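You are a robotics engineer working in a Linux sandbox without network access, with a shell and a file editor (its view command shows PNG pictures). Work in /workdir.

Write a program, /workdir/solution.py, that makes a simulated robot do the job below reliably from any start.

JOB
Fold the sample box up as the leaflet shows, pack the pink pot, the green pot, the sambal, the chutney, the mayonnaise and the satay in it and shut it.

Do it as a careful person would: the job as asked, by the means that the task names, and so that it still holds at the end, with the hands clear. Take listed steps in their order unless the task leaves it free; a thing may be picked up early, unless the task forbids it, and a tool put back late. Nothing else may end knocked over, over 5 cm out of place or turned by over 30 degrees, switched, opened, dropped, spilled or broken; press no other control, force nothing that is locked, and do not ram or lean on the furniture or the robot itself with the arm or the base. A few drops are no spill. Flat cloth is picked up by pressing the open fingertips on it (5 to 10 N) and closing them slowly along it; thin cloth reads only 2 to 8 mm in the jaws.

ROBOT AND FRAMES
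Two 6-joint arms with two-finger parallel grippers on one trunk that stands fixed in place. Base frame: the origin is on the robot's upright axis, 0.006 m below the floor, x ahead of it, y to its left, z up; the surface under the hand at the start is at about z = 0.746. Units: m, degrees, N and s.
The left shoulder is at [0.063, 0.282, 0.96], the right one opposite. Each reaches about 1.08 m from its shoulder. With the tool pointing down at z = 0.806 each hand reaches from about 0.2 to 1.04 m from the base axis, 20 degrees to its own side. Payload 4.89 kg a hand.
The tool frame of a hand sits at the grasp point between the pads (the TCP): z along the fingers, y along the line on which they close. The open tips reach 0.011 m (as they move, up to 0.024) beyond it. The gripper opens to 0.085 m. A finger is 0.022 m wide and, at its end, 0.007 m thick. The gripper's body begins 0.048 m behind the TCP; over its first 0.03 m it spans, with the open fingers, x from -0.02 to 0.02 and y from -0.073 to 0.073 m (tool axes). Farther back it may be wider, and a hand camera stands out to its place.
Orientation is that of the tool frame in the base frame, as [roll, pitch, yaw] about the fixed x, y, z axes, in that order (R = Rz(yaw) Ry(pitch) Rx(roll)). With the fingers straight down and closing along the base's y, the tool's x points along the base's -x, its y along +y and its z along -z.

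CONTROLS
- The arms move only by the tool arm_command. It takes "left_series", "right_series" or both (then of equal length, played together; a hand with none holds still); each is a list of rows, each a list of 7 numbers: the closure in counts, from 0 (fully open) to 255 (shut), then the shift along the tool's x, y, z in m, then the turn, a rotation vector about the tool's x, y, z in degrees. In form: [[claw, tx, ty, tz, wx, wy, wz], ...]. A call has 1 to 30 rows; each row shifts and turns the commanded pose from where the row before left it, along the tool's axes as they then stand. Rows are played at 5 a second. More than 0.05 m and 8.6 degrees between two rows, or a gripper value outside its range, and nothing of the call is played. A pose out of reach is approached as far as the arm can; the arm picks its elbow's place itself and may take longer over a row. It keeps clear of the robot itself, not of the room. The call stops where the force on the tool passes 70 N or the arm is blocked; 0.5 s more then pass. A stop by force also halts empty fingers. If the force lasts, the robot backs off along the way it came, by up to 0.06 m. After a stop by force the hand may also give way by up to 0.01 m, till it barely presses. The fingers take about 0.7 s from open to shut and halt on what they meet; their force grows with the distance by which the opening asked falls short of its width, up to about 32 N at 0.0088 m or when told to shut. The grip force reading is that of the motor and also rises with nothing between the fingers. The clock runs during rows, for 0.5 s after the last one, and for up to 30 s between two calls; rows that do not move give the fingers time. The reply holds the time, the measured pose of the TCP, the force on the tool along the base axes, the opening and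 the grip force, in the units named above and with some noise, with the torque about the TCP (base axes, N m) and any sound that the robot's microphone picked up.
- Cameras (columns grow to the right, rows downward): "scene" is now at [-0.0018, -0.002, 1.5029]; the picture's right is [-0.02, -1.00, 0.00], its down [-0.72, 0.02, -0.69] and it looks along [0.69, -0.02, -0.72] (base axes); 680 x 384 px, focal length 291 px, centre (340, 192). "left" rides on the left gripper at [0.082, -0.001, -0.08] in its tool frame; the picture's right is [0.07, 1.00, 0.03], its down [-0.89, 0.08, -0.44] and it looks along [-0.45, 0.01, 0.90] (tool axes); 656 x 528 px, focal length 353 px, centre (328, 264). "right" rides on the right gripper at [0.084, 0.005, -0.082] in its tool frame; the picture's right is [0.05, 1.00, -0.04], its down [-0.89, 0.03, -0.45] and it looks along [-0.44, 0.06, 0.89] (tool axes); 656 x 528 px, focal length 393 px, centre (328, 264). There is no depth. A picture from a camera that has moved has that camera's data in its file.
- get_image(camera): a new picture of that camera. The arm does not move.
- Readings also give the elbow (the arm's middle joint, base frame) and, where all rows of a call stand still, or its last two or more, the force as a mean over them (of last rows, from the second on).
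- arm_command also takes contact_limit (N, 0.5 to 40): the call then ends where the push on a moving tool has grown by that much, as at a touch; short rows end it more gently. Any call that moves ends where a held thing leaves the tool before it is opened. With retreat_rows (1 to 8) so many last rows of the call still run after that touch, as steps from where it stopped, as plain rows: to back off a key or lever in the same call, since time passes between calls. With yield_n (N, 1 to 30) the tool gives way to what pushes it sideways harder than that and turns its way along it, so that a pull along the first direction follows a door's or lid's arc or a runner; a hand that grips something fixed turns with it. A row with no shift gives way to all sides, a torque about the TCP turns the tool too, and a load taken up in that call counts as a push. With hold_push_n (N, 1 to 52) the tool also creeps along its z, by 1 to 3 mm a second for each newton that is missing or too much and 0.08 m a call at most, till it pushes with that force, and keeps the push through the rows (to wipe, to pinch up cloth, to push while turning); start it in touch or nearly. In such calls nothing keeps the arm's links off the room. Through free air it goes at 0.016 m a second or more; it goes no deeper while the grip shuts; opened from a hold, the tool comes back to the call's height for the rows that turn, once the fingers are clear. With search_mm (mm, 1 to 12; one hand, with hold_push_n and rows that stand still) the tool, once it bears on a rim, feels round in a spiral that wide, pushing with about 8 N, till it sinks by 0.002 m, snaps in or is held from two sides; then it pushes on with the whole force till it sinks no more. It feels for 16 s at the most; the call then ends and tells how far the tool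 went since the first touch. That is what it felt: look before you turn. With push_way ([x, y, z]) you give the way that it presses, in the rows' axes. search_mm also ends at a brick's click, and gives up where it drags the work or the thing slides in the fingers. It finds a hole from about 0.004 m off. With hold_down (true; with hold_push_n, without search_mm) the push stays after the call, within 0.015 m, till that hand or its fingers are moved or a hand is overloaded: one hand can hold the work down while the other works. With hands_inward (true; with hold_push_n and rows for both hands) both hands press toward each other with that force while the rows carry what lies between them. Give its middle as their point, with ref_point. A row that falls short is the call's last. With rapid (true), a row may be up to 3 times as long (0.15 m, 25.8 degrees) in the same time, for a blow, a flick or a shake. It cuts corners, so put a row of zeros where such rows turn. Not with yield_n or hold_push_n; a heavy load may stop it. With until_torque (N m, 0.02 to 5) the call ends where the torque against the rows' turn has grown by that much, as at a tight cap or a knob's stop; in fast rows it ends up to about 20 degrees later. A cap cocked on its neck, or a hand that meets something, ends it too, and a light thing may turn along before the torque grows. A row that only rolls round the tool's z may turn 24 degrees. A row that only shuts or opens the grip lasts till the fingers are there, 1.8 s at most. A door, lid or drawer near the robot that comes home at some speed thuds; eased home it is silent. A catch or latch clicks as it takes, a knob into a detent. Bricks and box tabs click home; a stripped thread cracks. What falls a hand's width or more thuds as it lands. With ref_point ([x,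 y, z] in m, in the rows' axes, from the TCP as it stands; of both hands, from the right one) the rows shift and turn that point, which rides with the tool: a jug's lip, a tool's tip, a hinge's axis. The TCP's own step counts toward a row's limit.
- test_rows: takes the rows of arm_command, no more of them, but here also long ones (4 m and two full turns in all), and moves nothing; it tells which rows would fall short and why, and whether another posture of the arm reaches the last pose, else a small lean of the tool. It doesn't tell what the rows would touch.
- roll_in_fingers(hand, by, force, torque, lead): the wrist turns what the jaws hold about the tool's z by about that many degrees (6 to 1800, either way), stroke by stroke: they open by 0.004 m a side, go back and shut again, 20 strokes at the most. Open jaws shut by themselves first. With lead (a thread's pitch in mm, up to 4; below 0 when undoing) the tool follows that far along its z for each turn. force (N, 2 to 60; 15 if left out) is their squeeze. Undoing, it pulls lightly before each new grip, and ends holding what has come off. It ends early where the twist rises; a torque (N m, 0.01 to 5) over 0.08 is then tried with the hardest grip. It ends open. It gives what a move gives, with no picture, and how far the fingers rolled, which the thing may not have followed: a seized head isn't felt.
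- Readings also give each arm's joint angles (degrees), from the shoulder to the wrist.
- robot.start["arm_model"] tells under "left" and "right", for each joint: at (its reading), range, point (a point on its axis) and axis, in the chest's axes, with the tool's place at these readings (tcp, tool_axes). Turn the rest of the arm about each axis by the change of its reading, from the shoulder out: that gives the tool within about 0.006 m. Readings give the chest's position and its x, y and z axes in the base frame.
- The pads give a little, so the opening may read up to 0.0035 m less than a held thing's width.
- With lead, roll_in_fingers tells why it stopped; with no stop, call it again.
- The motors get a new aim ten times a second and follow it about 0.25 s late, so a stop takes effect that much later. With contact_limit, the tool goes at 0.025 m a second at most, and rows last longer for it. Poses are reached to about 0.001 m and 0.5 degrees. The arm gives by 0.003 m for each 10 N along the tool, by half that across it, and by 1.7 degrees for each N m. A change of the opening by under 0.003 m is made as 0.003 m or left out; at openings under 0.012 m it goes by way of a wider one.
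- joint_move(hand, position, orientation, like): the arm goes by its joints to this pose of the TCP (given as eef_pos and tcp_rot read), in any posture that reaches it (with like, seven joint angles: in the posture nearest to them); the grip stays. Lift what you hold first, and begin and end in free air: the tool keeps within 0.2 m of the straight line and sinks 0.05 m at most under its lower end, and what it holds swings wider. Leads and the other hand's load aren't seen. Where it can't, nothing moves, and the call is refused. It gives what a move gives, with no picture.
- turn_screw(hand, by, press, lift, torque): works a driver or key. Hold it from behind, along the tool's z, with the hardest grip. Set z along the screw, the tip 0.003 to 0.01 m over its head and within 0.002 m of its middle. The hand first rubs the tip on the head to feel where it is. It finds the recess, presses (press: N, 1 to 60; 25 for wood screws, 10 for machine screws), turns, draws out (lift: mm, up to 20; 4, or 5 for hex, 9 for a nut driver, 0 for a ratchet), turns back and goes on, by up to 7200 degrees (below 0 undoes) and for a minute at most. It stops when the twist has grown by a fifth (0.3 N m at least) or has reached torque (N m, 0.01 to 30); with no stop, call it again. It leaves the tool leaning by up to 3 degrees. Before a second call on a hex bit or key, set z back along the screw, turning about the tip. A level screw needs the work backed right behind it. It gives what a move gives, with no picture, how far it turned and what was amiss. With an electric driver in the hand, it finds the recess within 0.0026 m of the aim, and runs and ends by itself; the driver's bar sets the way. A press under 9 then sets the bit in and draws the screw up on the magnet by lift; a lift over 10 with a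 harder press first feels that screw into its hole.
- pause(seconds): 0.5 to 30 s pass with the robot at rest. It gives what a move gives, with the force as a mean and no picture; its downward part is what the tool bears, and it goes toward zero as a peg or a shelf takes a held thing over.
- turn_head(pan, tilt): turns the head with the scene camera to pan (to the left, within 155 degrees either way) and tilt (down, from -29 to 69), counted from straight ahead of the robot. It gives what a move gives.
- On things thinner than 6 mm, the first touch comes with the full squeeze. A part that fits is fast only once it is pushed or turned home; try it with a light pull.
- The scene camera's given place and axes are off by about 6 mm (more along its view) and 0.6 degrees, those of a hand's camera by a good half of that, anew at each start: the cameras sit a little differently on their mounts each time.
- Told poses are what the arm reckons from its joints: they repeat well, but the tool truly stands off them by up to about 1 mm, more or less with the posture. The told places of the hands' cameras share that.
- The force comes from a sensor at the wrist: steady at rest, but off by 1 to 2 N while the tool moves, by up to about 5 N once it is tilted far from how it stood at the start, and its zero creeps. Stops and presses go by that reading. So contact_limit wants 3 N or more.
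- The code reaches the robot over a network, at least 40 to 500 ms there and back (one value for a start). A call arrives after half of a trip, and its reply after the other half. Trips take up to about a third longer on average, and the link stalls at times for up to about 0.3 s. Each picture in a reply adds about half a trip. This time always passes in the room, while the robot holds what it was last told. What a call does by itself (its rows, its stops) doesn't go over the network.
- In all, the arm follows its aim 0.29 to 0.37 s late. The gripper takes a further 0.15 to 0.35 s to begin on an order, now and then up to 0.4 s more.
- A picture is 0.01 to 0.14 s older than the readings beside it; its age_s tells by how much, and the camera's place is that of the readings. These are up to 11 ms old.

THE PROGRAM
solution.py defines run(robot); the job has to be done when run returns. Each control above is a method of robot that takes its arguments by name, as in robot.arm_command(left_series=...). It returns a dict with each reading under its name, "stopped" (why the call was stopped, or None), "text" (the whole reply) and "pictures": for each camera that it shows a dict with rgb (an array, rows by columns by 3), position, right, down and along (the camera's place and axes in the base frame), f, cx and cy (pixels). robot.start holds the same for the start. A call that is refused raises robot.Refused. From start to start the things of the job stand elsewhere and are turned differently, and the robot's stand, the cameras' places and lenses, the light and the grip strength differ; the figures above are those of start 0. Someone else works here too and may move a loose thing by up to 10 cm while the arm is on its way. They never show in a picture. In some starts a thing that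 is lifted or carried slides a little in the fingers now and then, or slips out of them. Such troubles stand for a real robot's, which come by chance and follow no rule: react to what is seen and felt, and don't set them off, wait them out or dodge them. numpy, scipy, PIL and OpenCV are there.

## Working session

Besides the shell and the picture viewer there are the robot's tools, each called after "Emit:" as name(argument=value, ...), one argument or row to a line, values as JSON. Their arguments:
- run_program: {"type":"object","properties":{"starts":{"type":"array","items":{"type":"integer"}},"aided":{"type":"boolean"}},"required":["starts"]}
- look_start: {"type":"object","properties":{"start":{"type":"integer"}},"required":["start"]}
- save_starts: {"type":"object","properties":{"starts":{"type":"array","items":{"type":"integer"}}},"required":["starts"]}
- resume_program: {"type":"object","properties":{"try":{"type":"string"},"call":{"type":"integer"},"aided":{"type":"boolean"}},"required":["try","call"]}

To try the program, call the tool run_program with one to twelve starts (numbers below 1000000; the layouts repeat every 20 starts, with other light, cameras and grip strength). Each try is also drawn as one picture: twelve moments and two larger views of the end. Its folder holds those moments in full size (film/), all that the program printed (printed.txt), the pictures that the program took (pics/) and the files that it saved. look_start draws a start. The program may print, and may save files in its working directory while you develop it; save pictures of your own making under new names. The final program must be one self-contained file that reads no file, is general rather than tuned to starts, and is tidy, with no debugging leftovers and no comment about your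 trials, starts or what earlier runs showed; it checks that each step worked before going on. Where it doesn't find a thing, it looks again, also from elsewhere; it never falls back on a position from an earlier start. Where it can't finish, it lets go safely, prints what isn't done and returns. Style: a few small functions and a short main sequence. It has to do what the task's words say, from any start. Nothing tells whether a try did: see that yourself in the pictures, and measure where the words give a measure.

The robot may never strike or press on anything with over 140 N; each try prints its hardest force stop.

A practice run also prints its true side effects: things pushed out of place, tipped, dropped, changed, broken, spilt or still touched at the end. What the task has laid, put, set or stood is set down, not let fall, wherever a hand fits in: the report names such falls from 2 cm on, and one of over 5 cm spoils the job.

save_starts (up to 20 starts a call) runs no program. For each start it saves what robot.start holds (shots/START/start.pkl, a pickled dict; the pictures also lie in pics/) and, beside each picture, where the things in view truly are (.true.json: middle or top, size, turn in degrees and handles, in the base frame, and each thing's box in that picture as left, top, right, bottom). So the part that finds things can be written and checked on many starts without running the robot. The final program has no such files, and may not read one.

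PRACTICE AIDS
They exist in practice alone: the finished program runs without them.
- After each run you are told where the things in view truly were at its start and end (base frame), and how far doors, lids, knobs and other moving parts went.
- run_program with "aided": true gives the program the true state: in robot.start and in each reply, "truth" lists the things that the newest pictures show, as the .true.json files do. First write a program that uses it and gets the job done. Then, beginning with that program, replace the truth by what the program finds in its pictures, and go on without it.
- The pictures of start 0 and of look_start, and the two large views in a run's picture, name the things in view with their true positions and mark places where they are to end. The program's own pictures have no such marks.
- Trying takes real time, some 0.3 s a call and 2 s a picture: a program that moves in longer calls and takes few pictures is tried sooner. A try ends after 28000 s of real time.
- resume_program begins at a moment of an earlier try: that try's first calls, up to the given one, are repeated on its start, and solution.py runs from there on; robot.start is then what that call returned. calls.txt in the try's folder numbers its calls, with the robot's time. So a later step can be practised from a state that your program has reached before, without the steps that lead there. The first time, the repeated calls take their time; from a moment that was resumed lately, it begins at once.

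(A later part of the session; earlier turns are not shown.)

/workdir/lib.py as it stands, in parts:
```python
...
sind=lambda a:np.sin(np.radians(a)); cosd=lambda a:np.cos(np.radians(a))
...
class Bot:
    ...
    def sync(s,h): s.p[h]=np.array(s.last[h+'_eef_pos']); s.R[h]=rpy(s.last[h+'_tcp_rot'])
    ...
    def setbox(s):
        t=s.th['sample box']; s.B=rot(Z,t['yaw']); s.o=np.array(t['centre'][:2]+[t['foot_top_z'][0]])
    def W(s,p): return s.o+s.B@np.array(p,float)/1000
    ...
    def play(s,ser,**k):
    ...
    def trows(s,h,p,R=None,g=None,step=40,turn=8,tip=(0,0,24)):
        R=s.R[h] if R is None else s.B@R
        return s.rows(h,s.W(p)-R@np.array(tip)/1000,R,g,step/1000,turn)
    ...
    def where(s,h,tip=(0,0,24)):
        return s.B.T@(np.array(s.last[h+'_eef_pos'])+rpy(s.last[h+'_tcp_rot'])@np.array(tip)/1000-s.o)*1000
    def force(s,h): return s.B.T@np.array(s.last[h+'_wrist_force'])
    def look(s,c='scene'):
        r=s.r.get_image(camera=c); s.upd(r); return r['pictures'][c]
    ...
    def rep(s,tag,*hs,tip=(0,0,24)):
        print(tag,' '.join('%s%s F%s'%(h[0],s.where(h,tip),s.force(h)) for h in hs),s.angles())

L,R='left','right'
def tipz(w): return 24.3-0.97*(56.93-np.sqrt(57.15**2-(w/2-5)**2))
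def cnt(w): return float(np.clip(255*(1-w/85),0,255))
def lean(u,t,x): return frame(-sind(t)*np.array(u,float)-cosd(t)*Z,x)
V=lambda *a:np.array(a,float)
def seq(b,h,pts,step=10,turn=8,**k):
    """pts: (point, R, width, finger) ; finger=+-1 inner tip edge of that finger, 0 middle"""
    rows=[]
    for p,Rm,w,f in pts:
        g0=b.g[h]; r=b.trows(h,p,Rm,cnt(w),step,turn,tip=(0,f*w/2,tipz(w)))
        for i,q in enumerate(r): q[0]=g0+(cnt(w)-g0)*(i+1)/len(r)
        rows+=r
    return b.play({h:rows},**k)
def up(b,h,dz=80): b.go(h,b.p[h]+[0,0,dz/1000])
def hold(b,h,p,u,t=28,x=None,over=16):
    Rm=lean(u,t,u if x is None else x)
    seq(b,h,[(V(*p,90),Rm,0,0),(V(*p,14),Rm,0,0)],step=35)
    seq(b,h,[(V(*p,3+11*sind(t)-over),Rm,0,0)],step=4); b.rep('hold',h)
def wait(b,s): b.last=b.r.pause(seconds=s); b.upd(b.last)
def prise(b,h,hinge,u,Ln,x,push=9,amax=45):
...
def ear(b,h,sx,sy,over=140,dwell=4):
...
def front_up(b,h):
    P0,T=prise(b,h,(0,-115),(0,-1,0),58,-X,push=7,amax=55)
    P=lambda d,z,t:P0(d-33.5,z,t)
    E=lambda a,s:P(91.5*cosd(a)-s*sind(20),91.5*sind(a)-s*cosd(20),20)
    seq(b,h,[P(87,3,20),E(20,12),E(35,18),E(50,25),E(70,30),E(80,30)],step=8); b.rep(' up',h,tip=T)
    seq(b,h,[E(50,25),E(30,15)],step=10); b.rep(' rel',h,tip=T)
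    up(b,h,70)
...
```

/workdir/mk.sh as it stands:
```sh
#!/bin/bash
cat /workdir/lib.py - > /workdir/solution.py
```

Emit:
resume_program(
  try="009_start6",
  call=30,
  aided=true,
)

```text
start 6: the program ran to its end; ended at 185 s after 25 calls; force stops 0; side effects: sample box is still touched; picture: runs/011_start6/film.png
truly, at the start (base frame, m): sample box middle [0.562, 0.142, 0.738], turned 9.0 degrees; pink pot middle [0.85, -0.188, 0.752], turned -179.0 degrees; sample box inside top [0.562, 0.143, 0.74], turned 9.0 degrees; green pot middle [0.699, -0.069, 0.752], turned 122.0 degrees; sambal middle [0.752, -0.162, 0.752], turned -129.0 degrees; chutney middle [0.535, -0.246, 0.752], turned -116.0 degrees; mayonnaise middle [0.626, -0.18, 0.752], turned -173.0 degrees; satay middle [0.494, -0.097, 0.752], turned 84.0 degrees; sample box back wall middle [0.546, 0.243, 0.738], turned to -0.0 degrees (shut 90.0, open 0.0); sample box left back ear middle [0.424, 0.223, 0.738], turned to 0.0 degrees (shut 90.0, open 0.0); sample box left side middle [0.441, 0.122, 0.738], turned to 0.0 degrees (shut 90.0, open 0.0); sample box lid middle [0.53, 0.34, 0.738], turned to 0.0 degrees (shut 90.0, open 0.0); top rail middle [0.662, -0.293, 0.743], turned 7.0 degrees; sample box left lid wing middle [0.418, 0.325, 0.738], turned to 0.0 degrees (shut 90.0, open 0.0); sample box right back ear middle [0.667, 0.262, 0.738], turned to 0.0 degrees (shut 90.0, open 0.0); sample box right side middle [0.684, 0.161, 0.738], turned to 0.0 degrees (shut 90.0, open 0.0)
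truly, at the end (base frame, m): sample box middle [0.565, 0.143, 0.738], turned 9.0 degrees; pink pot middle [0.85, -0.188, 0.752], turned -179.0 degrees; sample box inside top [0.565, 0.144, 0.74], turned 9.0 degrees; green pot middle [0.699, -0.069, 0.752], turned 122.0 degrees; sambal middle [0.752, -0.162, 0.752], turned -129.0 degrees; chutney middle [0.535, -0.246, 0.752], turned -116.0 degrees; mayonnaise middle [0.626, -0.18, 0.752], turned -173.0 degrees; satay middle [0.494, -0.097, 0.752], turned 84.0 degrees; sample box back wall middle [0.549, 0.245, 0.739], turned to 0.0 degrees (shut 90.0, open 0.0); sample box inner wall middle [0.581, 0.044, 0.8], turned to 1.5 degrees (shut 90.0, open 0.0); sample box wall top middle [0.582, 0.037, 0.776], turned to 52.0 degrees (shut 90.0, open 0.0); sample box front wall middle [0.58, 0.049, 0.756], turned to 53.0 degrees (shut 90.0, open 0.0); sample box left front ear middle [0.496, 0.047, 0.768], turned to 79.5 degrees (shut 90.0, open 0.0); sample box right front ear middle [0.661, 0.073, 0.768], turned to 79.0 degrees (shut 90.0, open 0.0); sample box left back ear middle [0.442, 0.227, 0.759], turned to 0.0 degrees (shut 90.0, open 0.0); sample box right back ear middle [0.656, 0.261, 0.759], turned to 0.0 degrees (shut 90.0, open 0.0)
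truly, parts that move: sample box back wall turns from 90 (shut) to 0 (open) degrees: -0 at the start, -0 to -0 on the way, 0 at the end; sample box left back ear turns from 90 (shut) to 0 (open) degrees: 0 at the start, 0 to 0 on the way, 0 at the end; sample box left side turns from 90 (shut) to 0 (open) degrees: 0 at the start, 0 to 68.1 on the way, 68.1 at the end; sample box lid turns from 90 (shut) to 0 (open) degrees: 0 at the start, 0 to 0 on the way, -0 at the end; sample box left lid wing turns from 90 (shut) to 0 (open) degrees: 0 at the start, 0 to 0 on the way, 0 at the end; sample box right back ear turns from 90 (shut) to 0 (open) degrees: 0 at the start, 0 to 0 on the way, 0 at the end; sample box right side turns from 90 (shut) to 0 (open) degrees: 0 at the start, 0 to 69.9 on the way, 69.9 at the end; sample box left front ear turns from 90 (shut) to 0 (open) degrees: 77.7 at the start, 77.7 to 134.6 on the way, 79.5 at the end
 pushed r[  -0.9 -171.1    0.3] F[ -0.3 -11.5   0. ] LFE=78 RFE=74 box [0. 0. 1.] y9 t0
 lifted r[  -0.5 -147.4   43.6] F[-1.5 -8.6  3.7] FW=3 IW=15 LFE=78 RFE=74 WT=43 box [0.2 1.  1. ] y9 t0
 released r[  -0.7 -181.8    3.8] F[-0.5 -1.  -1.1] LFE=78 RFE=74 WT=17 box [0.2 1.  1. ] y9 t0
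 up r[ -0.8 -88.2  63.5] F[-1.9 -4.4  0.7] FW=45 IW=10 LFE=78 RFE=74 WT=73 box [0.2 1.  1. ] y9 t0
 rel r[  -1.  -156.    32.3] F[-0.1 -0.2 -0.5] FW=19 IW=1 LFE=78 RFE=74 WT=37 box [0.2 1.  1. ] y9 t0
 vert r[ -0.9 -95.1  64.4] F[-0.3 -3.6  0.5] FW=59 IW=5 LFE=78 RFE=76 WT=59 box [0.2 1.  1. ] y9 t0
 mid r[ -0.6 -65.1  65.6] F[ 0.5 -3.1  2. ] FW=81 IW=5 LFE=98 RFE=98 WT=58 box [0.2 1.  1. ] y9 t0
 horiz r[ -0.4 -48.1  54.4] F[-1.8  1.5 10.8] FW=95 IW=8 LFE=125 RFE=125 WT=63 box [0.2 1.  1. ] y9 t0
 open r[ -0.4 -65.7  51.7] F[0.  0.7 6.8] FW=95 IW=8 LFE=127 RFE=126 WT=66 box [0.2 1.  1. ] y9 t0
 dn r[ -0.1 -60.3  44. ] F[-6.1  9.  29. ] FW=93 IW=13 LFE=130 RFE=129 WT=72 box [0.2 1.  1. ] y9 t0
 w27.9 g7.9 r[ -0.1 -64.1  45.3] F[-9.1  5.  46.1] FW=92 IW=14 LFE=131 RFE=130 WT=75 box [0.2 1.  1. ] y9 t0
 w24.3 g29.7 r[  0.1 -65.8  44.5] F[-12.1  11.6  53.6] FW=92 IW=10 LFE=132 RFE=132 WT=81 box [0.2 1.  1. ] y9 t0
 w18.8 g25.5 r[  0.2 -68.9  44.5] F[-10.   12.   57.8] FW=92 IW=3 LFE=134 RFE=133 WT=87 box [0.2 1.  1. ] y9 t0
 w12.7 g16.0 r[  0.3 -72.1  44.8] F[-12.8   7.5  59.1] FW=92 IW=-2 LFE=135 RFE=134 WT=93 box [0.2 1.  1. ] y9 t0
 opened r[  1.1 -77.6  20.9] F[ 1.4 -2.5 11.7] FW=81 IW=3 LFE=112 RFE=111 WT=85 box [0.2 1.  1. ] y9 t0
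   >> stopped in row 2 (right hand): the held thing left the tool; the commanded pose is now the measured one
 end r[ -0.  -77.4  85. ] F[-0.2 -0.4 -0.7] FW=53 IW=2 LFE=80 RFE=79 WT=52 box [0.2 1.  1. ] y9 t0
```

```bash
cd /workdir && cat >> lib.py <<'E'
def roll(b,h):
    Rm=lean(Y,0,-X); I=lambda y,z,yo:(V(0,y,z),Rm,y-yo,1)
    seq(b,h,[I(-175,110,-220),I(-170,45,-215)],step=30); 
    def st(*a,look=False,step=5):
        seq(b,h,[I(*a)]*2,step=step)
        if look: b.look(h)
        w=b.last[h+'_width']*1000
        b.rep(' w%.1f g%.1f'%(w,b.last[h+'_grip_force']),h,tip=(0,w/2,tipz(w)))
        if np.linalg.norm(b.force(h))>35: raise SystemExit
    st(-130,58,-175,step=8)
    st(-105,64,-150,look=True); st(-92,60,-137); st(-80,52,-125); st(-72,45,-117,look=True); st(-66,38,-111); st(-62,33,-100); st(-58,29,-92,look=True); st(-56,26,-85)
    st(-62,20,-84); st(-67,17,-84); st(-71,15,-84); st(-75,15,-84)
    st(-60,15,-95)
    up(b,h,70); b.look(h); b.rep(' end',h); b.look(L)
E
./mk.sh <<'E'
def run(robot):
    b=Bot(robot); b.look(R); b.setbox()
    front_up(b,R); roll(b,R)
E
```

```text
(no output)
```

Emit:
resume_program(
  try="009_start6",
  call=30,
  aided=true,
)

```text
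start 6: the program ran to its end; ended at 178 s after 22 calls; force stops 0; side effects: sample box is still touched; sample box inner is still touched; picture: runs/012_start6/film.png
truly, at the start (base frame, m): sample box middle [0.562, 0.142, 0.738], turned 9.0 degrees; pink pot middle [0.85, -0.188, 0.752], turned -179.0 degrees; sample box inside top [0.562, 0.143, 0.74], turned 9.0 degrees; green pot middle [0.699, -0.069, 0.752], turned 122.0 degrees; sambal middle [0.752, -0.162, 0.752], turned -129.0 degrees; chutney middle [0.535, -0.246, 0.752], turned -116.0 degrees; mayonnaise middle [0.626, -0.18, 0.752], turned -173.0 degrees; satay middle [0.494, -0.097, 0.752], turned 84.0 degrees; sample box back wall middle [0.546, 0.243, 0.738], turned to -0.0 degrees (shut 90.0, open 0.0); sample box left back ear middle [0.424, 0.223, 0.738], turned to 0.0 degrees (shut 90.0, open 0.0); sample box left side middle [0.441, 0.122, 0.738], turned to 0.0 degrees (shut 90.0, open 0.0); sample box lid middle [0.53, 0.34, 0.738], turned to 0.0 degrees (shut 90.0, open 0.0); top rail middle [0.662, -0.293, 0.743], turned 7.0 degrees; sample box left lid wing middle [0.418, 0.325, 0.738], turned to 0.0 degrees (shut 90.0, open 0.0); sample box right back ear middle [0.667, 0.262, 0.738], turned to 0.0 degrees (shut 90.0, open 0.0); sample box right side middle [0.684, 0.161, 0.738], turned to 0.0 degrees (shut 90.0, open 0.0)
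truly, at the end (base frame, m): sample box middle [0.565, 0.143, 0.738], turned 9.0 degrees; sample box inside top [0.565, 0.145, 0.74], turned 9.0 degrees; green pot middle [0.699, -0.069, 0.752], turned 122.0 degrees; sambal middle [0.752, -0.162, 0.752], turned -129.0 degrees; mayonnaise middle [0.626, -0.18, 0.752], turned -173.0 degrees; satay middle [0.494, -0.097, 0.752], turned 84.0 degrees; sample box inner wall middle [0.578, 0.062, 0.778], turned to -5.3 degrees (shut 90.0, open 0.0); sample box wall top middle [0.582, 0.039, 0.772], turned to 119.7 degrees (shut 90.0, open 0.0); sample box front wall middle [0.58, 0.049, 0.755], turned to 50.5 degrees (shut 90.0, open 0.0); sample box back wall middle [0.549, 0.245, 0.738], turned to 0.0 degrees (shut 90.0, open 0.0); sample box left front ear middle [0.487, 0.072, 0.763], turned to 138.1 degrees (shut 90.0, open 0.0); sample box right front ear middle [0.66, 0.1, 0.762], turned to 138.3 degrees (shut 90.0, open 0.0); sample box right back ear middle [0.652, 0.261, 0.76], turned to 0.0 degrees (shut 90.0, open 0.0); sample box left back ear middle [0.445, 0.228, 0.759], turned to 0.0 degrees (shut 90.0, open 0.0); sample box right side middle [0.668, 0.16, 0.76], turned to 81.8 degrees (shut 90.0, open 0.0); sample box left side middle [0.461, 0.127, 0.76], turned to 78.3 degrees (shut 90.0, open 0.0)
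truly, parts that move: sample box back wall turns from 90 (shut) to 0 (open) degrees: -0 at the start, -0 to -0 on the way, 0 at the end; sample box left back ear turns from 90 (shut) to 0 (open) degrees: 0 at the start, 0 to 0 on the way, 0 at the end; sample box left side turns from 90 (shut) to 0 (open) degrees: 0 at the start, 0 to 78.3 on the way, 78.3 at the end; sample box lid turns from 90 (shut) to 0 (open) degrees: 0 at the start, 0 to 0 on the way, -0 at the end; sample box left lid wing turns from 90 (shut) to 0 (open) degrees: 0 at the start, 0 to 0 on the way, 0 at the end; sample box right back ear turns from 90 (shut) to 0 (open) degrees: 0 at the start, 0 to 0 on the way, 0 at the end; sample box right side turns from 90 (shut) to 0 (open) degrees: 0 at the start, 0 to 81.8 on the way, 81.8 at the end; sample box left front ear turns from 90 (shut) to 0 (open) degrees: 77.7 at the start, 77.7 to 138.1 on the way, 138.1 at the end
 pushed r[  -0.9 -171.1    0.3] F[ -0.3 -11.5   0. ] LFE=78 RFE=74 box [0. 0. 1.] y9 t0
 lifted r[  -0.5 -147.4   43.6] F[-1.5 -8.6  3.7] FW=3 IW=15 LFE=78 RFE=74 WT=43 box [0.2 1.  1. ] y9 t0
 released r[  -0.7 -181.8    3.8] F[-0.5 -1.  -1.1] LFE=78 RFE=74 WT=17 box [0.2 1.  1. ] y9 t0
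 up r[ -0.8 -88.2  63.5] F[-1.9 -4.4  0.7] FW=45 IW=10 LFE=78 RFE=74 WT=73 box [0.2 1.  1. ] y9 t0
 rel r[  -1.  -156.    32.3] F[-0.1 -0.2 -0.5] FW=19 IW=1 LFE=78 RFE=74 WT=37 box [0.2 1.  1. ] y9 t0
 w45.6 g0.1 r[  -0.9 -129.7   59.2] F[-1.5 -2.3  2.7] FW=22 IW=5 LFE=78 RFE=74 WT=57 box [0.2 1.  1. ] y9 t0
 w46.0 g0.1 r[  -0.5 -104.2   65.3] F[-0.5 -2.7  0.8] FW=35 IW=6 LFE=78 RFE=74 WT=64 box [0.2 1.  1. ] y9 t0
 w46.4 g0.0 r[ -0.5 -91.3  61.8] F[ 0.4 -3.6  1.4] FW=37 IW=8 LFE=78 RFE=74 WT=72 box [0.2 1.  1. ] y9 t0
 w47.1 g0.0 r[ -0.6 -79.4  53.5] F[ 0.6 -3.3  2.4] FW=36 IW=9 LFE=78 RFE=74 WT=83 box [0.2 1.  1. ] y9 t0
 w48.1 g0.1 r[ -0.6 -70.3  47.2] F[ 0.1 -2.3  3. ] FW=36 IW=9 LFE=78 RFE=76 WT=90 box [0.2 1.  1. ] y9 t0
 w48.8 g0.0 r[ -0.6 -64.6  39.9] F[ 1.3 -2.6  3.1] FW=36 IW=9 LFE=82 RFE=80 WT=95 box [0.2 1.  1. ] y9 t0
 w44.8 g12.8 r[ -0.5 -61.9  38.8] F[ -1.3 -11.5  12.8] FW=38 IW=4 LFE=88 RFE=86 WT=101 box [0.2 1.  1. ] y9 t0
 w38.0 g8.0 r[ -0.6 -59.5  37.9] F[ -3.5 -14.   19.7] FW=45 IW=2 LFE=122 RFE=118 WT=114 box [0.2 1.  1. ] y9 t0
 w33.6 g12.7 r[ -0.2 -59.1  38.9] F[ -5.6 -17.1  29.5] FW=50 LFE=135 RFE=134 WT=115 box [0.2 1.  1. ] y9 t0
 w26.0 g12.0 r[ -0.  -65.9  38.6] F[ -9.4 -20.2  41.1] FW=50 IW=-5 LFE=138 RFE=138 WT=120 box [0.2 1.  1. ] y9 t0
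```

```bash
cd /workdir && grep -n get_image runs/011_start6/calls.txt | tr '\n' ' '; cat >> lib.py <<'E'
def finish_roll(b,h):
    Rm=lean(Y,0,-X); I=lambda y,z,yo:(V(0,y,z),Rm,y-yo,1)
    def st(*a,look=False,step=4):
        seq(b,h,[I(*a)]*2,step=step)
        if look: b.look(h)
        w=b.last[h+'_width']*1000
        b.rep(' w%.1f g%.1f'%(w,b.last[h+'_grip_force']),h,tip=(0,w/2,tipz(w)))
        if np.linalg.norm(b.force(h))>35: raise SystemExit
    st(-50,49,-70);st(-50,49,-86); st(-50,38,-86); st(-52,28,-85,look=True); st(-58,22,-84)
    st(-65,17,-84); st(-70,15,-84); st(-75,15,-84)
    st(-60,15,-95)
    up(b,h,70); b.look(h); b.rep(' end',h); b.look(L)
E
./mk.sh <<'E'
def run(robot):
    b=Bot(robot); b.look(R); b.setbox()
    b.p[R]=b.W((0,-50,49))+[0,0,tipz(0)/1000]; b.R[R]=b.B@lean(Y,0,-X)
    up(b,L,90); b.sync(L)
    Rm=lean(Y,25,Y)
    for s in (1,-1):
        seq(b,L,[(V(s*145,50,80),Rm,0,0),(V(s*145,50,25),Rm,0,0)],step=30)
        seq(b,L,[(V(s*113,50,25),Rm,0,0)],step=5); b.look(L); b.rep('side',L,R); b.look(R); b.rep('')
        seq(b,L,[(V(s*140,50,25),Rm,0,0),(V(s*140,50,80),Rm,0,0)],step=10); b.rep('rel',L,R)
    seq(b,L,[(V(0,60,100),Rm,0,0)],step=30)
    finish_roll(b,R)
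E
```

```text
4:4 11.3 s get_image 30:30 125.3 s get_image 31:31 126.0 s get_image 41:41 156.9 s get_image 44:44 162.5 s get_image 47:47 168.7 s get_image 54:54 183.5 s get_image 55:55 184.3 s get_image 
```

Emit:
resume_program(
  try="011_start6",
  call=44,
  aided=true,
)

```text
start 6: the program ran to its end; ended at 209 s after 26 calls; force stops 0; side effects: sample box front is still touched; sample box inner is still touched; picture: runs/013_start6/film.png
truly, at the start (base frame, m): sample box middle [0.562, 0.142, 0.738], turned 9.0 degrees; pink pot middle [0.85, -0.188, 0.752], turned -179.0 degrees; sample box inside top [0.562, 0.143, 0.74], turned 9.0 degrees; green pot middle [0.699, -0.069, 0.752], turned 122.0 degrees; sambal middle [0.752, -0.162, 0.752], turned -129.0 degrees; chutney middle [0.535, -0.246, 0.752], turned -116.0 degrees; mayonnaise middle [0.626, -0.18, 0.752], turned -173.0 degrees; satay middle [0.494, -0.097, 0.752], turned 84.0 degrees; sample box back wall middle [0.546, 0.243, 0.738], turned to -0.0 degrees (shut 90.0, open 0.0); sample box left back ear middle [0.424, 0.223, 0.738], turned to 0.0 degrees (shut 90.0, open 0.0); sample box left side middle [0.441, 0.122, 0.738], turned to 0.0 degrees (shut 90.0, open 0.0); sample box lid middle [0.53, 0.34, 0.738], turned to 0.0 degrees (shut 90.0, open 0.0); top rail middle [0.662, -0.293, 0.743], turned 7.0 degrees; sample box left lid wing middle [0.418, 0.325, 0.738], turned to 0.0 degrees (shut 90.0, open 0.0); sample box right back ear middle [0.667, 0.262, 0.738], turned to 0.0 degrees (shut 90.0, open 0.0); sample box right side middle [0.684, 0.161, 0.738], turned to 0.0 degrees (shut 90.0, open 0.0)
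truly, at the end (base frame, m): sample box middle [0.568, 0.127, 0.781], turned 9.0 degrees; pink pot middle [0.85, -0.188, 0.752], turned -179.0 degrees; sample box inside top [0.568, 0.129, 0.782], turned 9.0 degrees; green pot middle [0.699, -0.069, 0.752], turned 122.0 degrees; sambal middle [0.752, -0.162, 0.752], turned -129.0 degrees; chutney middle [0.535, -0.246, 0.752], turned -116.0 degrees; mayonnaise middle [0.626, -0.18, 0.752], turned -173.0 degrees; satay middle [0.494, -0.097, 0.752], turned 84.0 degrees; sample box wall top middle [0.58, 0.055, 0.839], turned to 77.2 degrees (shut 90.0, open 0.0); sample box inner wall middle [0.576, 0.075, 0.827], turned to 43.6 degrees (shut 90.0, open 0.0); sample box front wall middle [0.581, 0.05, 0.817], turned to 84.6 degrees (shut 90.0, open 0.0); sample box left front ear middle [0.505, 0.043, 0.817], turned to 89.0 degrees (shut 90.0, open 0.0); sample box back wall middle [0.552, 0.227, 0.763], turned to 2.2 degrees (shut 90.0, open 0.0); sample box left side middle [0.466, 0.114, 0.802], turned to 87.7 degrees (shut 90.0, open 0.0); sample box left back ear middle [0.45, 0.214, 0.783], turned to 0.0 degrees (shut 90.0, open 0.0); sample box right back ear middle [0.652, 0.247, 0.783], turned to 0.0 degrees (shut 90.0, open 0.0)
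truly, parts that move: sample box back wall turns from 90 (shut) to 0 (open) degrees: -0 at the start, -0.1 to 2.2 on the way, 2.2 at the end; sample box left back ear turns from 90 (shut) to 0 (open) degrees: 0 at the start, 0 to 0 on the way, 0 at the end; sample box left side turns from 90 (shut) to 0 (open) degrees: 0 at the start, 0 to 91.8 on the way, 87.7 at the end; sample box lid turns from 90 (shut) to 0 (open) degrees: 0 at the start, 0 to 0 on the way, -0 at the end; sample box left lid wing turns from 90 (shut) to 0 (open) degrees: 0 at the start, 0 to 0 on the way, 0 at the end; sample box right back ear turns from 90 (shut) to 0 (open) degrees: 0 at the start, 0 to 0 on the way, 0 at the end; sample box right side turns from 90 (shut) to 0 (open) degrees: 0 at the start, 0 to 90.5 on the way, 89.8 at the end; sample box left front ear turns from 90 (shut) to 0 (open) degrees: 77.7 at the start, 77.7 to 126.6 on the way, 89 at the end
side l[115.1  50.6  26.6] F[5.1 0.9 1.4] r[ -0.3 -51.   51.7] F[-1.5 -3.9  6.3] FW=91 IW=8 LFE=125 LS=79 RFE=90 RS=90 WT=72 box [-1.   0.2  1. ] y9 t0
  FW=91 IW=8 LFE=125 LS=79 RFE=90 RS=90 WT=72 box [-1.   0.2  1. ] y9 t0
rel l[140.   49.6  80.4] F[-0.6  0.6  0. ] r[ -0.2 -50.8  51.4] F[-1.  -3.2  5.5] FW=91 IW=8 LFE=125 LS=79 RFE=90 RS=90 WT=72 box [-1.   0.2  1. ] y9 t0
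side l[-113.8   50.1   25.3] F[-3.5  1.3  0.4] r[ -0.2 -49.9  50.8] F[ 1.3 -1.   3.4] FW=91 IW=8 LFE=90 LS=92 RFE=90 RS=88 WT=74 box [0.2 1.  1. ] y9 t0
  FW=91 IW=8 LFE=90 LS=92 RFE=90 RS=88 WT=74 box [0.2 1.  1. ] y9 t0
rel l[-140.2   49.5   80.2] F[-0.2 -0.2  0.1] r[ -0.2 -49.9  50.7] F[ 1.1 -1.   3.3] FW=91 IW=8 LFE=90 LS=88 RFE=90 RS=88 WT=74 box [0.2 1.  1. ] y9 t0
 w19.9 g0.8 r[ -0.2 -49.2  50.4] F[-0.9  1.9  3.7] FW=90 IW=9 LFE=90 LS=88 RFE=90 RS=88 WT=76 box [0.2 1.  1. ] y9 t0
 w36.9 g1.5 r[ -0.3 -49.1  50.1] F[0.1 2.  3.3] FW=90 IW=8 LFE=90 LS=88 RFE=90 RS=88 WT=77 box [0.2 1.  2. ] y9 t0
 w36.9 g1.7 r[ -0.4 -48.8  40.1] F[-1.3  1.7  4.4] FW=90 IW=11 LFE=90 LS=89 RFE=90 RS=89 WT=90 box [0.2 1.  2. ] y9 t0
 w33.3 g1.3 r[ -0.2 -51.5  31.5] F[-0.2  0.4  8.2] FW=91 IW=19 LFE=90 LS=90 RFE=90 RS=90 WT=98 box [ 0.8 -1.1  1. ] y9 t0
 w26.4 g2.7 r[ -0.3 -57.3  25.4] F[ 0.7 -0.   9.1] FW=91 IW=36 LFE=90 LS=90 RFE=90 RS=90 WT=98 box [ 0.8 -1.1  1. ] y9 t0
   >> stopped in row 3 (right hand): the held thing left the tool; the commanded pose is now the measured one
 w20.7 g3.9 r[ -0.1 -63.1  21.1] F[ 1.8 -0.8  1. ] FW=90 IW=54 LFE=90 LS=90 RFE=90 RS=90 WT=98 box [ 0.8 -1.1  1. ] y9 t0
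 w18.8 g20.5 r[  0.  -65.2  21.2] F[-2.1  4.9 13.5] FW=90 IW=60 LFE=90 LS=90 RFE=90 RS=90 WT=97 box [ 0.8 -1.1  2. ] y9 t0
 w18.1 g35.6 r[  0.  -67.   21.2] F[-1.2  8.  12.5] FW=88 IW=62 LFE=90 LS=90 RFE=90 RS=90 WT=96 box [ 0.8 -1.1  1. ] y9 t0
 w35.2 g0.7 r[ -0.2 -59.8  15.5] F[-0.3  1.4  2.2] FW=88 IW=53 LFE=90 LS=90 RFE=90 RS=90 WT=96 box [ 0.5 -3.1  1. ] y9 t0
 end r[ -0.2 -77.8  83.4] F[-0.5 -0.2 -0.4] BW=2 FW=85 IW=44 LFE=89 LS=88 RFE=89 WT=77 box [  0.5 -16.3  44. ] y9 t11
```

```bash
cd /workdir && grep -n get_image runs/013_start6/calls.txt | tr '\n' ' '; python3 - <<'E'
s=open('lib.py').read()
old=s[s.index("def seq("):s.index("def up(")]
new='''def seq(b,h,pts,step=10,turn=8,**k):
    import re
    while pts:
        rows=[];own=[]
        for j,(p,Rm,w,f) in enumerate(pts):
            g0=b.g[h]; r=b.trows(h,p,Rm,cnt(w),step,turn,tip=(0,f*w/2,tipz(w)))
            for i,q in enumerate(r): q[0]=g0+(cnt(w)-g0)*(i+1)/len(r)
            rows+=r; own+=[j]*len(r)
        r=b.play({h:rows},**k)
        if not(r['stopped'] and 'held thing' in r['stopped']): return r
        pts=pts[own[int(re.search(r'row (\\d+)',r['text']).group(1))-1]:]
'''
s=s.replace(old,new)
s=s.replace("""st(-52,28,-85,look=True); st(-58,22,-84)
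    st(-65,17,-84); st(-70,15,-84); st(-75,15,-84)
    st(-60,15,-95)""","""st(-52,28,-85,look=True); st(-54,18,-84)
    st(-55,7,-84); st(-62,8,-84); st(-69,9,-84); st(-78,9,-84);st(-78,9,-78)
    st(-45,9,-100)""")
open('lib.py','w').write(s)
E
./mk.sh <<'E'
def run(robot):
    b=Bot(robot); b.look(R); b.setbox()
    b.p[R]=b.W((0,-50,49))+[0,0,tipz(0)/1000]; b.R[R]=b.B@lean(Y,0,-X)
    finish_roll(b,R)
E
```

```text
4:4 11.3 s get_image 30:30 125.3 s get_image 31:31 126.0 s get_image 41:41 156.9 s get_image 44:44 162.5 s get_image 45:45 163.2 s get_image 49:49 171.0 s get_image 50:50 171.8 s get_image 54:54 181.6 s get_image 55:55 182.3 s get_image 62:62 196.1 s get_image 69:69 207.5 s get_image 70:70 208.3 s get_image 
```

Emit:
resume_program(
  try="013_start6",
  call=57,
  aided=true,
)

```text
start 6: the program ran to its end; ended at 213 s after 16 calls; force stops 0; side effects: none; picture: runs/014_start6/film.png
truly, at the start (base frame, m): sample box middle [0.562, 0.142, 0.738], turned 9.0 degrees; pink pot middle [0.85, -0.188, 0.752], turned -179.0 degrees; sample box inside top [0.562, 0.143, 0.74], turned 9.0 degrees; green pot middle [0.699, -0.069, 0.752], turned 122.0 degrees; sambal middle [0.752, -0.162, 0.752], turned -129.0 degrees; chutney middle [0.535, -0.246, 0.752], turned -116.0 degrees; mayonnaise middle [0.626, -0.18, 0.752], turned -173.0 degrees; satay middle [0.494, -0.097, 0.752], turned 84.0 degrees; sample box back wall middle [0.546, 0.243, 0.738], turned to -0.0 degrees (shut 90.0, open 0.0); sample box left back ear middle [0.424, 0.223, 0.738], turned to 0.0 degrees (shut 90.0, open 0.0); sample box left side middle [0.441, 0.122, 0.738], turned to 0.0 degrees (shut 90.0, open 0.0); sample box lid middle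 [0.53, 0.34, 0.738], turned to 0.0 degrees (shut 90.0, open 0.0); top rail middle [0.662, -0.293, 0.743], turned 7.0 degrees; sample box left lid wing middle [0.418, 0.325, 0.738], turned to 0.0 degrees (shut 90.0, open 0.0); sample box right back ear middle [0.667, 0.262, 0.738], turned to 0.0 degrees (shut 90.0, open 0.0); sample box right side middle [0.684, 0.161, 0.738], turned to 0.0 degrees (shut 90.0, open 0.0)
truly, at the end (base frame, m): sample box middle [0.565, 0.146, 0.739], turned 9.0 degrees; pink pot middle [0.85, -0.188, 0.752], turned -179.0 degrees; sample box inside top [0.565, 0.147, 0.74], turned 9.0 degrees; green pot middle [0.699, -0.069, 0.752], turned 122.0 degrees; sambal middle [0.752, -0.162, 0.752], turned -129.0 degrees; chutney middle [0.535, -0.246, 0.752], turned -116.0 degrees; mayonnaise middle [0.626, -0.18, 0.752], turned -173.0 degrees; satay middle [0.494, -0.097, 0.752], turned 84.0 degrees; sample box inner wall middle [0.579, 0.06, 0.791], turned to 40.1 degrees (shut 90.0, open 0.0); sample box wall top middle [0.582, 0.042, 0.777], turned to 53.8 degrees (shut 90.0, open 0.0); sample box front wall middle [0.58, 0.053, 0.756], turned to 54.7 degrees (shut 90.0, open 0.0); sample box left front ear middle [0.496, 0.05, 0.768], turned to 78.2 degrees (shut 90.0, open 0.0); sample box right front ear middle [0.66, 0.074, 0.767], turned to 75.7 degrees (shut 90.0, open 0.0); sample box back wall middle [0.549, 0.248, 0.739], turned to 0.0 degrees (shut 90.0, open 0.0); sample box left back ear middle [0.442, 0.23, 0.759], turned to 0.0 degrees (shut 90.0, open 0.0); sample box right back ear middle [0.656, 0.264, 0.759], turned to 0.0 degrees (shut 90.0, open 0.0)
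truly, parts that move: sample box back wall turns from 90 (shut) to 0 (open) degrees: -0 at the start, -0 to 0.4 on the way, 0 at the end; sample box left back ear turns from 90 (shut) to 0 (open) degrees: 0 at the start, 0 to 0 on the way, 0 at the end; sample box left side turns from 90 (shut) to 0 (open) degrees: 0 at the start, 0 to 91.8 on the way, 70.3 at the end; sample box lid turns from 90 (shut) to 0 (open) degrees: 0 at the start, 0 to 0 on the way, 0 at the end; sample box left lid wing turns from 90 (shut) to 0 (open) degrees: 0 at the start, 0 to 0 on the way, 0 at the end; sample box right back ear turns from 90 (shut) to 0 (open) degrees: 0 at the start, 0 to 0 on the way, 0 at the end; sample box right side turns from 90 (shut) to 0 (open) degrees: 0 at the start, 0 to 90.5 on the way, 75.7 at the end; sample box inner wall turns from 90 (shut) to 0 (open) degrees: 7.8 at the start, 7.8 to 80.2 on the way, 40.1 at the end
 w19.9 g0.8 r[ -0.3 -50.3  50.3] F[-0.6  0.8  2.5] FW=90 IW=9 LFE=90 LS=88 RFE=90 RS=88 WT=76 box [0. 0. 2.] y9 t0
 w36.9 g1.4 r[ -0.6 -49.3  50.1] F[0.5 1.5 3.1] FW=90 IW=8 LFE=90 LS=88 RFE=90 RS=88 WT=77 box [0. 0. 1.] y9 t0
 w36.9 g0.7 r[ -0.5 -49.7  40.5] F[0.8 1.2 5.2] FW=90 IW=11 LFE=90 LS=89 RFE=90 RS=89 WT=90 box [0. 0. 1.] y9 t0
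 w34.0 g1.6 r[ -0.2 -52.2  31.2] F[0.8 0.9 6.7] FW=91 IW=20 LFE=90 LS=90 RFE=90 RS=90 WT=98 box [-0.2 -1.   1. ] y9 t0
 w31.2 g1.3 r[ -0.3 -53.8  21.5] F[-0.5  0.9  6.7] FW=91 IW=38 LFE=90 LS=90 RFE=90 RS=90 WT=98 box [-0.2 -1.   1. ] y9 t0
 w28.9 g1.3 r[ -0.4 -55.6   9.8] F[-0.1  2.1  4.8] FW=91 IW=52 LFE=90 LS=90 RFE=90 RS=90 WT=98 box [-0.2 -1.   1. ] y9 t0
 w24.9 g9.2 r[ -0.9 -62.1   8.8] F[0.  1.9 1.9] FW=90 IW=58 LFE=90 LS=90 RFE=90 RS=90 WT=98 box [-0.6 -4.   2. ] y9 t0
 w22.4 g28.3 r[ -0.1 -67.1  10.1] F[-0.3 -1.2  1.4] FW=88 IW=66 LFE=90 LS=90 RFE=90 RS=90 WT=94 box [ 0.  -6.1  2. ] y9 t0
 w20.7 g30.3 r[ -0.3 -72.1  10.4] F[0.7 3.  2.8] FW=88 IW=74 LFE=90 LS=89 RFE=90 RS=89 WT=88 box [ 0.6 -9.2  2. ] y9 t0
 w19.6 g26.0 r[ -0.2 -70.5  10.3] F[ 0.8 -1.5  2.8] FW=89 IW=80 LFE=90 LS=89 RFE=90 RS=89 WT=84 box [ 0.9 -7.2  2. ] y9 t0
 w54.7 g0.0 r[ -0.5 -48.3   9. ] F[-0.  -0.9  0.9] FW=61 IW=40 LFE=82 LS=74 RFE=80 RS=76 WT=54 box [0. 0. 2.] y9 t0
 end r[ -0.5 -74.7  75.7] F[ 0.1 -0.6  0.6] FW=55 IW=40 LFE=78 LS=70 RFE=76 WT=54 box [0.3 2.  2. ] y9 t0
```

```bash
cd /workdir && tail -8 runs/014_start6/calls.txt | tr '\n' ' '; ./mk.sh <<'E'
def run(robot):
    b=Bot(robot); b.look(R); b.setbox(); h=R
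    def rp(t):
        w=b.last[h+'_width']*1000
        b.rep(t+' w%.1f g%.1f'%(w,b.last[h+'_grip_force']),h,tip=(0,w/2,tipz(w)))
    for i in range(4): wait(b,2); rp('wait'); print([l for l in b.last['text'].split('\n') if 'sound' in l or 'click' in l])
    p=b.where(R)
    for t in (8,0,8,0):
        seq(b,R,[(p,lean(-Y,t,-X),0,0)],turn=3); rp('tilt%d'%t)
    seq(b,R,[(p,lean(-Y,0,-X),55,0)]*4); rp('open')
    up(b,R,70); b.look(R); rp('end'); b.look(L)
E
```

```text
66 202.4 s arm_command 67 204.6 s arm_command 68 206.3 s arm_command 69 207.9 s arm_command 70 209.6 s arm_command 71 211.2 s arm_command 72 211.6 s get_image 73 212.4 s get_image 
```

Emit:
resume_program(
  try="014_start6",
  call=69,
  aided=true,
)

```text
start 6: the program ran to its end; ended at 233 s after 13 calls; force stops 0; side effects: none; picture: runs/015_start6/film.png
truly, at the start (base frame, m): sample box middle [0.562, 0.142, 0.738], turned 9.0 degrees; pink pot middle [0.85, -0.188, 0.752], turned -179.0 degrees; sample box inside top [0.562, 0.143, 0.74], turned 9.0 degrees; green pot middle [0.699, -0.069, 0.752], turned 122.0 degrees; sambal middle [0.752, -0.162, 0.752], turned -129.0 degrees; chutney middle [0.535, -0.246, 0.752], turned -116.0 degrees; mayonnaise middle [0.626, -0.18, 0.752], turned -173.0 degrees; satay middle [0.494, -0.097, 0.752], turned 84.0 degrees; sample box back wall middle [0.546, 0.243, 0.738], turned to -0.0 degrees (shut 90.0, open 0.0); sample box left back ear middle [0.424, 0.223, 0.738], turned to 0.0 degrees (shut 90.0, open 0.0); sample box left side middle [0.441, 0.122, 0.738], turned to 0.0 degrees (shut 90.0, open 0.0); sample box lid middle [0.53, 0.34, 0.738], turned to 0.0 degrees (shut 90.0, open 0.0); top rail middle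 [0.662, -0.293, 0.743], turned 7.0 degrees; sample box left lid wing middle [0.418, 0.325, 0.738], turned to 0.0 degrees (shut 90.0, open 0.0); sample box right back ear middle [0.667, 0.262, 0.738], turned to 0.0 degrees (shut 90.0, open 0.0); sample box right side middle [0.684, 0.161, 0.738], turned to 0.0 degrees (shut 90.0, open 0.0)
truly, at the end (base frame, m): sample box middle [0.565, 0.141, 0.739], turned 9.0 degrees; pink pot middle [0.85, -0.188, 0.752], turned -179.0 degrees; sample box inside top [0.565, 0.143, 0.74], turned 9.0 degrees; green pot middle [0.699, -0.069, 0.752], turned 122.0 degrees; sambal middle [0.752, -0.162, 0.752], turned -129.0 degrees; chutney middle [0.535, -0.246, 0.752], turned -116.0 degrees; mayonnaise middle [0.626, -0.18, 0.752], turned -173.0 degrees; satay middle [0.494, -0.097, 0.752], turned 84.0 degrees; sample box wall top middle [0.578, 0.063, 0.783], turned to 72.8 degrees (shut 90.0, open 0.0); sample box inner wall middle [0.577, 0.067, 0.762], turned to 105.8 degrees (shut 90.0, open 0.0); sample box front wall middle [0.578, 0.06, 0.76], turned to 89.7 degrees (shut 90.0, open 0.0); sample box left front ear middle [0.504, 0.052, 0.761], turned to 89.5 degrees (shut 90.0, open 0.0); sample box right front ear middle [0.652, 0.075, 0.761], turned to 89.5 degrees (shut 90.0, open 0.0); sample box back wall middle [0.549, 0.243, 0.738], turned to -0.0 degrees (shut 90.0, open 0.0); sample box left back ear middle [0.448, 0.226, 0.76], turned to 0.0 degrees (shut 90.0, open 0.0); sample box right back ear middle [0.65, 0.258, 0.76], turned to 0.0 degrees (shut 90.0, open 0.0)
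truly, parts that move: sample box back wall turns from 90 (shut) to 0 (open) degrees: -0 at the start, -1.3 to 0.4 on the way, -0 at the end; sample box left back ear turns from 90 (shut) to 0 (open) degrees: 0 at the start, 0 to 0 on the way, 0 at the end; sample box left side turns from 90 (shut) to 0 (open) degrees: 0 at the start, 0 to 90 on the way, 88.3 at the end; sample box lid turns from 90 (shut) to 0 (open) degrees: 0 at the start, 0 to 0 on the way, 0 at the end; sample box left lid wing turns from 90 (shut) to 0 (open) degrees: 0 at the start, 0 to 0 on the way, 0 at the end; sample box right back ear turns from 90 (shut) to 0 (open) degrees: 0 at the start, 0 to 0 on the way, 0 at the end; sample box right side turns from 90 (shut) to 0 (open) degrees: 0 at the start, 0 to 90 on the way, 88.2 at the end; sample box inner wall turns from 90 (shut) to 0 (open) degrees: 8.1 at the start, 8 to 109.7 on the way, 105.8 at the end
wait w13.7 g28.2 r[ -0.5 -67.1   9.5] F[-0.5 -1.2  2.7] FW=89 IW=102 LFE=90 LS=88 RFE=90 RS=88 WT=71 box [0.3 2.  2. ] y9 t0
[]
wait w9.1 g34.9 r[ -0.4 -69.9   9.5] F[-0.8 -0.2  0.3] FW=90 IW=110 LFE=90 LS=88 RFE=90 RS=88 WT=71 box [0.6 4.  2. ] y9 t0
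[]
wait w9.1 g35.7 r[ -0.4 -69.9   9.5] F[-0.6 -0.2  0.2] FW=90 IW=110 LFE=90 LS=88 RFE=90 RS=88 WT=71 box [0.6 4.  2. ] y9 t0
[]
wait w9.1 g35.0 r[ -0.4 -69.9   9.6] F[-0.2 -0.2  0.3] FW=90 IW=110 LFE=90 LS=88 RFE=90 RS=88 WT=71 box [0.6 4.  2. ] y9 t0
[]
tilt8 w9.1 g28.5 r[ -0.1 -70.5  10. ] F[-0.3 -0.6  0.3] BW=-1 FW=90 IW=110 LFE=90 LS=88 RFE=90 RS=88 WT=70 box [ 0.6  4.  11. ] y9 t7
tilt0 w9.1 g28.5 r[ -0.3 -70.2   9.4] F[-1.2 -0.3  0.3] FW=90 IW=109 LFE=90 LS=88 RFE=90 RS=88 WT=71 box [0.6 4.  2. ] y9 t0
tilt8 w9.1 g28.0 r[ -0.2 -70.7   9.9] F[-0.   0.4  1. ] BW=-1 FW=90 IW=109 LFE=90 LS=88 RFE=90 RS=88 WT=71 box [ 0.5  3.  12. ] y9 t7
tilt0 w9.1 g28.1 r[ -0.8 -70.4   9.4] F[ 0.1 -0.4  0.3] FW=90 IW=109 LFE=90 LS=88 RFE=90 RS=88 WT=71 box [-0.5  3.1  2. ] y9 t0
open w55.7 g0.1 r[ -1.  -47.2   8.7] F[-0.1  0.1  0. ] FW=90 IW=106 LFE=90 LS=88 RFE=90 RS=88 WT=73 box [-0.5  3.1  2. ] y9 t0
end w55.7 g0.1 r[ -0.2 -46.2  79.2] F[-1.   0.3  0.4] FW=90 IW=106 LFE=90 LS=88 RFE=90 WT=73 box [-0.5  3.1  2. ] y9 t0
```

```bash
cd /workdir && cat >> lib.py <<'E'
def seat(b,h):
    Rm=lean(Y,0,-X)
    seq(b,h,[(V(0,-76,80),Rm,0,0),(V(0,-76,55),Rm,0,0)],step=20)
    seq(b,h,[(V(0,-76,40),Rm,0,0)],step=3); b.rep('seat',h)
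    seq(b,h,[(V(0,-76,90),Rm,0,0)],step=20); b.rep('seated',h)
def flap(b,h,hinge,u,Ln,x,over,dwell=10,push=8):
    P,T=prise(b,h,hinge,u,Ln,x,push=push,amax=55); k=Ln/43.5; r=24
    pts=[P(Ln-3.5,3,20),P(35*k,12.5*k,20),P(27*k,18*k,20),P(15,20,20)]
    A=lambda a,t=8:P(r*cosd(a)+1.5*sind(a),1.5+r*sind(a)-1.5*cosd(a),t)
    pts+=[A(75,14)]+[A(a) for a in np.linspace(90,over,6)]
    seq(b,h,pts,step=5); b.look(h); b.rep(' over',h,tip=T)
    wait(b,dwell)
    seq(b,h,pts[-2:-8:-1]+[P(25,25,8)],step=6); b.rep(' back',h,tip=T)
    up(b,h,50)
E
./mk.sh <<'E'
def run(robot):
    b=Bot(robot); b.look(R); b.setbox()
    seat(b,R); b.setbox()
    hold(b,R,(0,-10),-Y,t=25)
    b.look(L)
    ear(b,L,1,1,150); ear(b,L,-1,1,150)
    seq(b,L,[(V(0,260,120),lean(Y,0,Y),85,0)],step=40)
    up(b,R,100); hold(b,R,(0,165),-Y,t=28); b.look(L); b.setbox()
    flap(b,L,(97.3,230),(1,0,0),35.5,Y,165)
    flap(b,L,(-97.3,230),(-1,0,0),35.5,Y,165)
    b.look(L); b.look(R)
E
```

```text
(no output)
```

Emit:
resume_program(
  try="015_start6",
  call=82,
  aided=true,
)

```text
start 6: the program ran to its end; ended at 362 s after 40 calls; force stops 0; side effects: sample box lid is still touched; picture: runs/016_start6/film.png
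truly, at the start (base frame, m): sample box middle [0.562, 0.142, 0.738], turned 9.0 degrees; pink pot middle [0.85, -0.188, 0.752], turned -179.0 degrees; sample box inside top [0.562, 0.143, 0.74], turned 9.0 degrees; green pot middle [0.699, -0.069, 0.752], turned 122.0 degrees; sambal middle [0.752, -0.162, 0.752], turned -129.0 degrees; chutney middle [0.535, -0.246, 0.752], turned -116.0 degrees; mayonnaise middle [0.626, -0.18, 0.752], turned -173.0 degrees; satay middle [0.494, -0.097, 0.752], turned 84.0 degrees; sample box back wall middle [0.546, 0.243, 0.738], turned to -0.0 degrees (shut 90.0, open 0.0); sample box left back ear middle [0.424, 0.223, 0.738], turned to 0.0 degrees (shut 90.0, open 0.0); sample box left side middle [0.441, 0.122, 0.738], turned to 0.0 degrees (shut 90.0, open 0.0); sample box lid middle [0.53, 0.34, 0.738], turned to 0.0 degrees (shut 90.0, open 0.0); top rail middle [0.662, -0.293, 0.743], turned 7.0 degrees; sample box left lid wing middle [0.418, 0.325, 0.738], turned to 0.0 degrees (shut 90.0, open 0.0); sample box right back ear middle [0.667, 0.262, 0.738], turned to 0.0 degrees (shut 90.0, open 0.0); sample box right side middle [0.684, 0.161, 0.738], turned to 0.0 degrees (shut 90.0, open 0.0)
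truly, at the end (base frame, m): sample box middle [0.567, 0.141, 0.739], turned 9.0 degrees; sample box inside top [0.567, 0.143, 0.74], turned 9.0 degrees; sample box lid middle [0.537, 0.34, 0.738], turned to 0.1 degrees (shut 90.0, open 0.0); sample box back wall middle [0.552, 0.244, 0.738], turned to -0.1 degrees (shut 90.0, open 0.0); sample box left lid wing middle [0.441, 0.329, 0.755], turned to 92.2 degrees (shut 90.0, open 0.0); sample box left back ear middle [0.478, 0.207, 0.761], turned to 89.2 degrees (shut 90.0, open 0.0); sample box right back ear middle [0.632, 0.231, 0.761], turned to 88.7 degrees (shut 90.0, open 0.0); sample box right lid wing middle [0.631, 0.358, 0.755], turned to 93.9 degrees (shut 90.0, open 0.0); sample box lid flap middle [0.523, 0.433, 0.738], turned to 0.0 degrees (shut 90.0, open 0.0); sample box left side middle [0.466, 0.126, 0.76], turned to 88.6 degrees (shut 90.0, open 0.0); sample box inner wall middle [0.578, 0.068, 0.762], turned to 98.6 degrees (shut 90.0, open 0.0); sample box wall top middle [0.579, 0.064, 0.782], turned to 80.3 degrees (shut 90.0, open 0.0)
truly, parts that move: sample box back wall turns from 90 (shut) to 0 (open) degrees: -0 at the start, -1.3 to 0.3 on the way, -0.1 at the end; sample box left back ear turns from 90 (shut) to 0 (open) degrees: 0 at the start, 0 to 153 on the way, 89.2 at the end; sample box left side turns from 90 (shut) to 0 (open) degrees: 0 at the start, 0 to 88.7 on the way, 88.6 at the end; sample box lid turns from 90 (shut) to 0 (open) degrees: 0 at the start, -0.4 to 0.1 on the way, 0.1 at the end; sample box left lid wing turns from 90 (shut) to 0 (open) degrees: 0 at the start, 0 to 154.3 on the way, 92.2 at the end; sample box right back ear turns from 90 (shut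) to 0 (open) degrees: 0 at the start, 0 to 151.2 on the way, 88.7 at the end; sample box right side turns from 90 (shut) to 0 (open) degrees: 0 at the start, 0 to 88.7 on the way, 88.6 at the end; sample box inner wall turns from 90 (shut) to 0 (open) degrees: 80.2 at the start, 80.2 to 109.7 on the way, 98.6 at the end
seat r[ -0.3 -75.4  46.4] F[-2.   0.9 12.2] FW=90 IW=100 LFE=90 LS=88 RFE=90 RS=88 WT=78 box [0. 0. 1.] y9 t0
   >> heard: click, click
seated r[ -0.8 -76.3  90.8] F[-0.1  0.1 -0.1] FW=89 IW=99 LFE=90 LS=89 RFE=90 WT=80 box [0. 0. 2.] y9 t0
hold r[ -0.4 -10.2   7. ] F[-9.5 -3.6 30.5] FW=89 IW=99 LFE=90 LS=89 RFE=90 RS=89 WT=80 box [0. 0. 1.] y9 t0
 ear l[73.7 57.  20.7] F[-0.6  0.3  0.2] FW=89 IW=99 LFE=90 LS=89 RBE=151 RFE=90 RS=89 WT=80 box [ 1.  -0.2  1. ] y9 t0
 ear rel l[ 88.1 112.6  75.3] F[ 0.2 -0.3 -0.3] FW=89 IW=99 LFE=90 LS=89 RBE=89 RFE=90 RS=89 WT=80 box [ 1.  -0.2  1. ] y9 t0
 ear l[-72.6  56.6  20. ] F[0.9 0.4 0.1] FW=89 IW=99 LBE=153 LFE=90 LS=89 RFE=90 RS=89 WT=80 box [ 1.  -0.2  1. ] y9 t0
 ear rel l[-86.9 112.4  74.9] F[-0.3 -0.2 -0.2] FW=89 IW=99 LBE=89 LFE=90 LS=89 RBE=89 RFE=90 RS=89 WT=80 box [ 1.  -0.2  1. ] y9 t0
hold r[ -1.2 164.    7.3] F[-9.1 -5.4 28.7] LBE=89 LS=89 RBE=89 RS=89 box [ 1.  -0.2  2. ] y9 t0
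 pushed l[131.8 229.6   0.9] F[17.2 -2.8  0.3] IW=99 LBE=89 LS=89 RBE=89 RLW=1 RS=89 box [0. 0. 2.] y9 t0
 lifted l[120.5 229.6  26. ] F[14.1 -0.3  5.9] IW=99 LBE=89 LS=89 RBE=89 RLW=47 RS=89 box [0. 0. 2.] y9 t0
 released l[141.1 230.2   2.6] F[-0.1  0.4  0. ] IW=99 LBE=89 LS=89 RBE=89 RLW=20 RS=89 box [0. 0. 2.] y9 t0
 over l[ 76.6 229.9  11.4] F[1.  0.1 5.2] IW=99 LBE=89 LS=89 RBE=89 RLW=156 RS=89 box [0. 0. 2.] y9 t0
 back l[123.5 229.8  24.8] F[-0.4  0.1 -0.1] IW=99 LBE=89 LS=89 RBE=89 RLW=94 RS=89 box [0. 0. 2.] y9 t0
 pushed l[-130.1  229.6    0.1] F[-15.4   0.3   6.5] IW=99 LBE=89 LS=89 RBE=89 RLW=94 RS=89 box [0. 0. 2.] y9 t0
 lifted l[-119.   230.3   23.5] F[-17.4   0.8   7.6] IW=99 LBE=89 LLW=40 LS=89 RBE=89 RLW=94 RS=89 box [ 1.  -0.2  2. ] y9 t0
 released l[-140.6  229.3    2.8] F[ 0.2 -0.3  0.9] IW=99 LBE=89 LLW=16 LS=89 RBE=89 RLW=94 RS=89 box [ 1.  -0.2  2. ] y9 t0
 over l[-74.1 229.1  11.7] F[-2.   0.3  5.5] IW=99 LBE=89 LLW=153 LS=89 RBE=89 RLW=94 RS=89 box [ 1.  -0.2  2. ] y9 t0
 back l[-121.9  229.4   25.2] F[ 0.6 -0.2  0.6] IW=99 LBE=89 LLW=92 LS=89 RBE=89 RLW=94 RS=89 box [ 1.  -0.2  2. ] y9 t0
```

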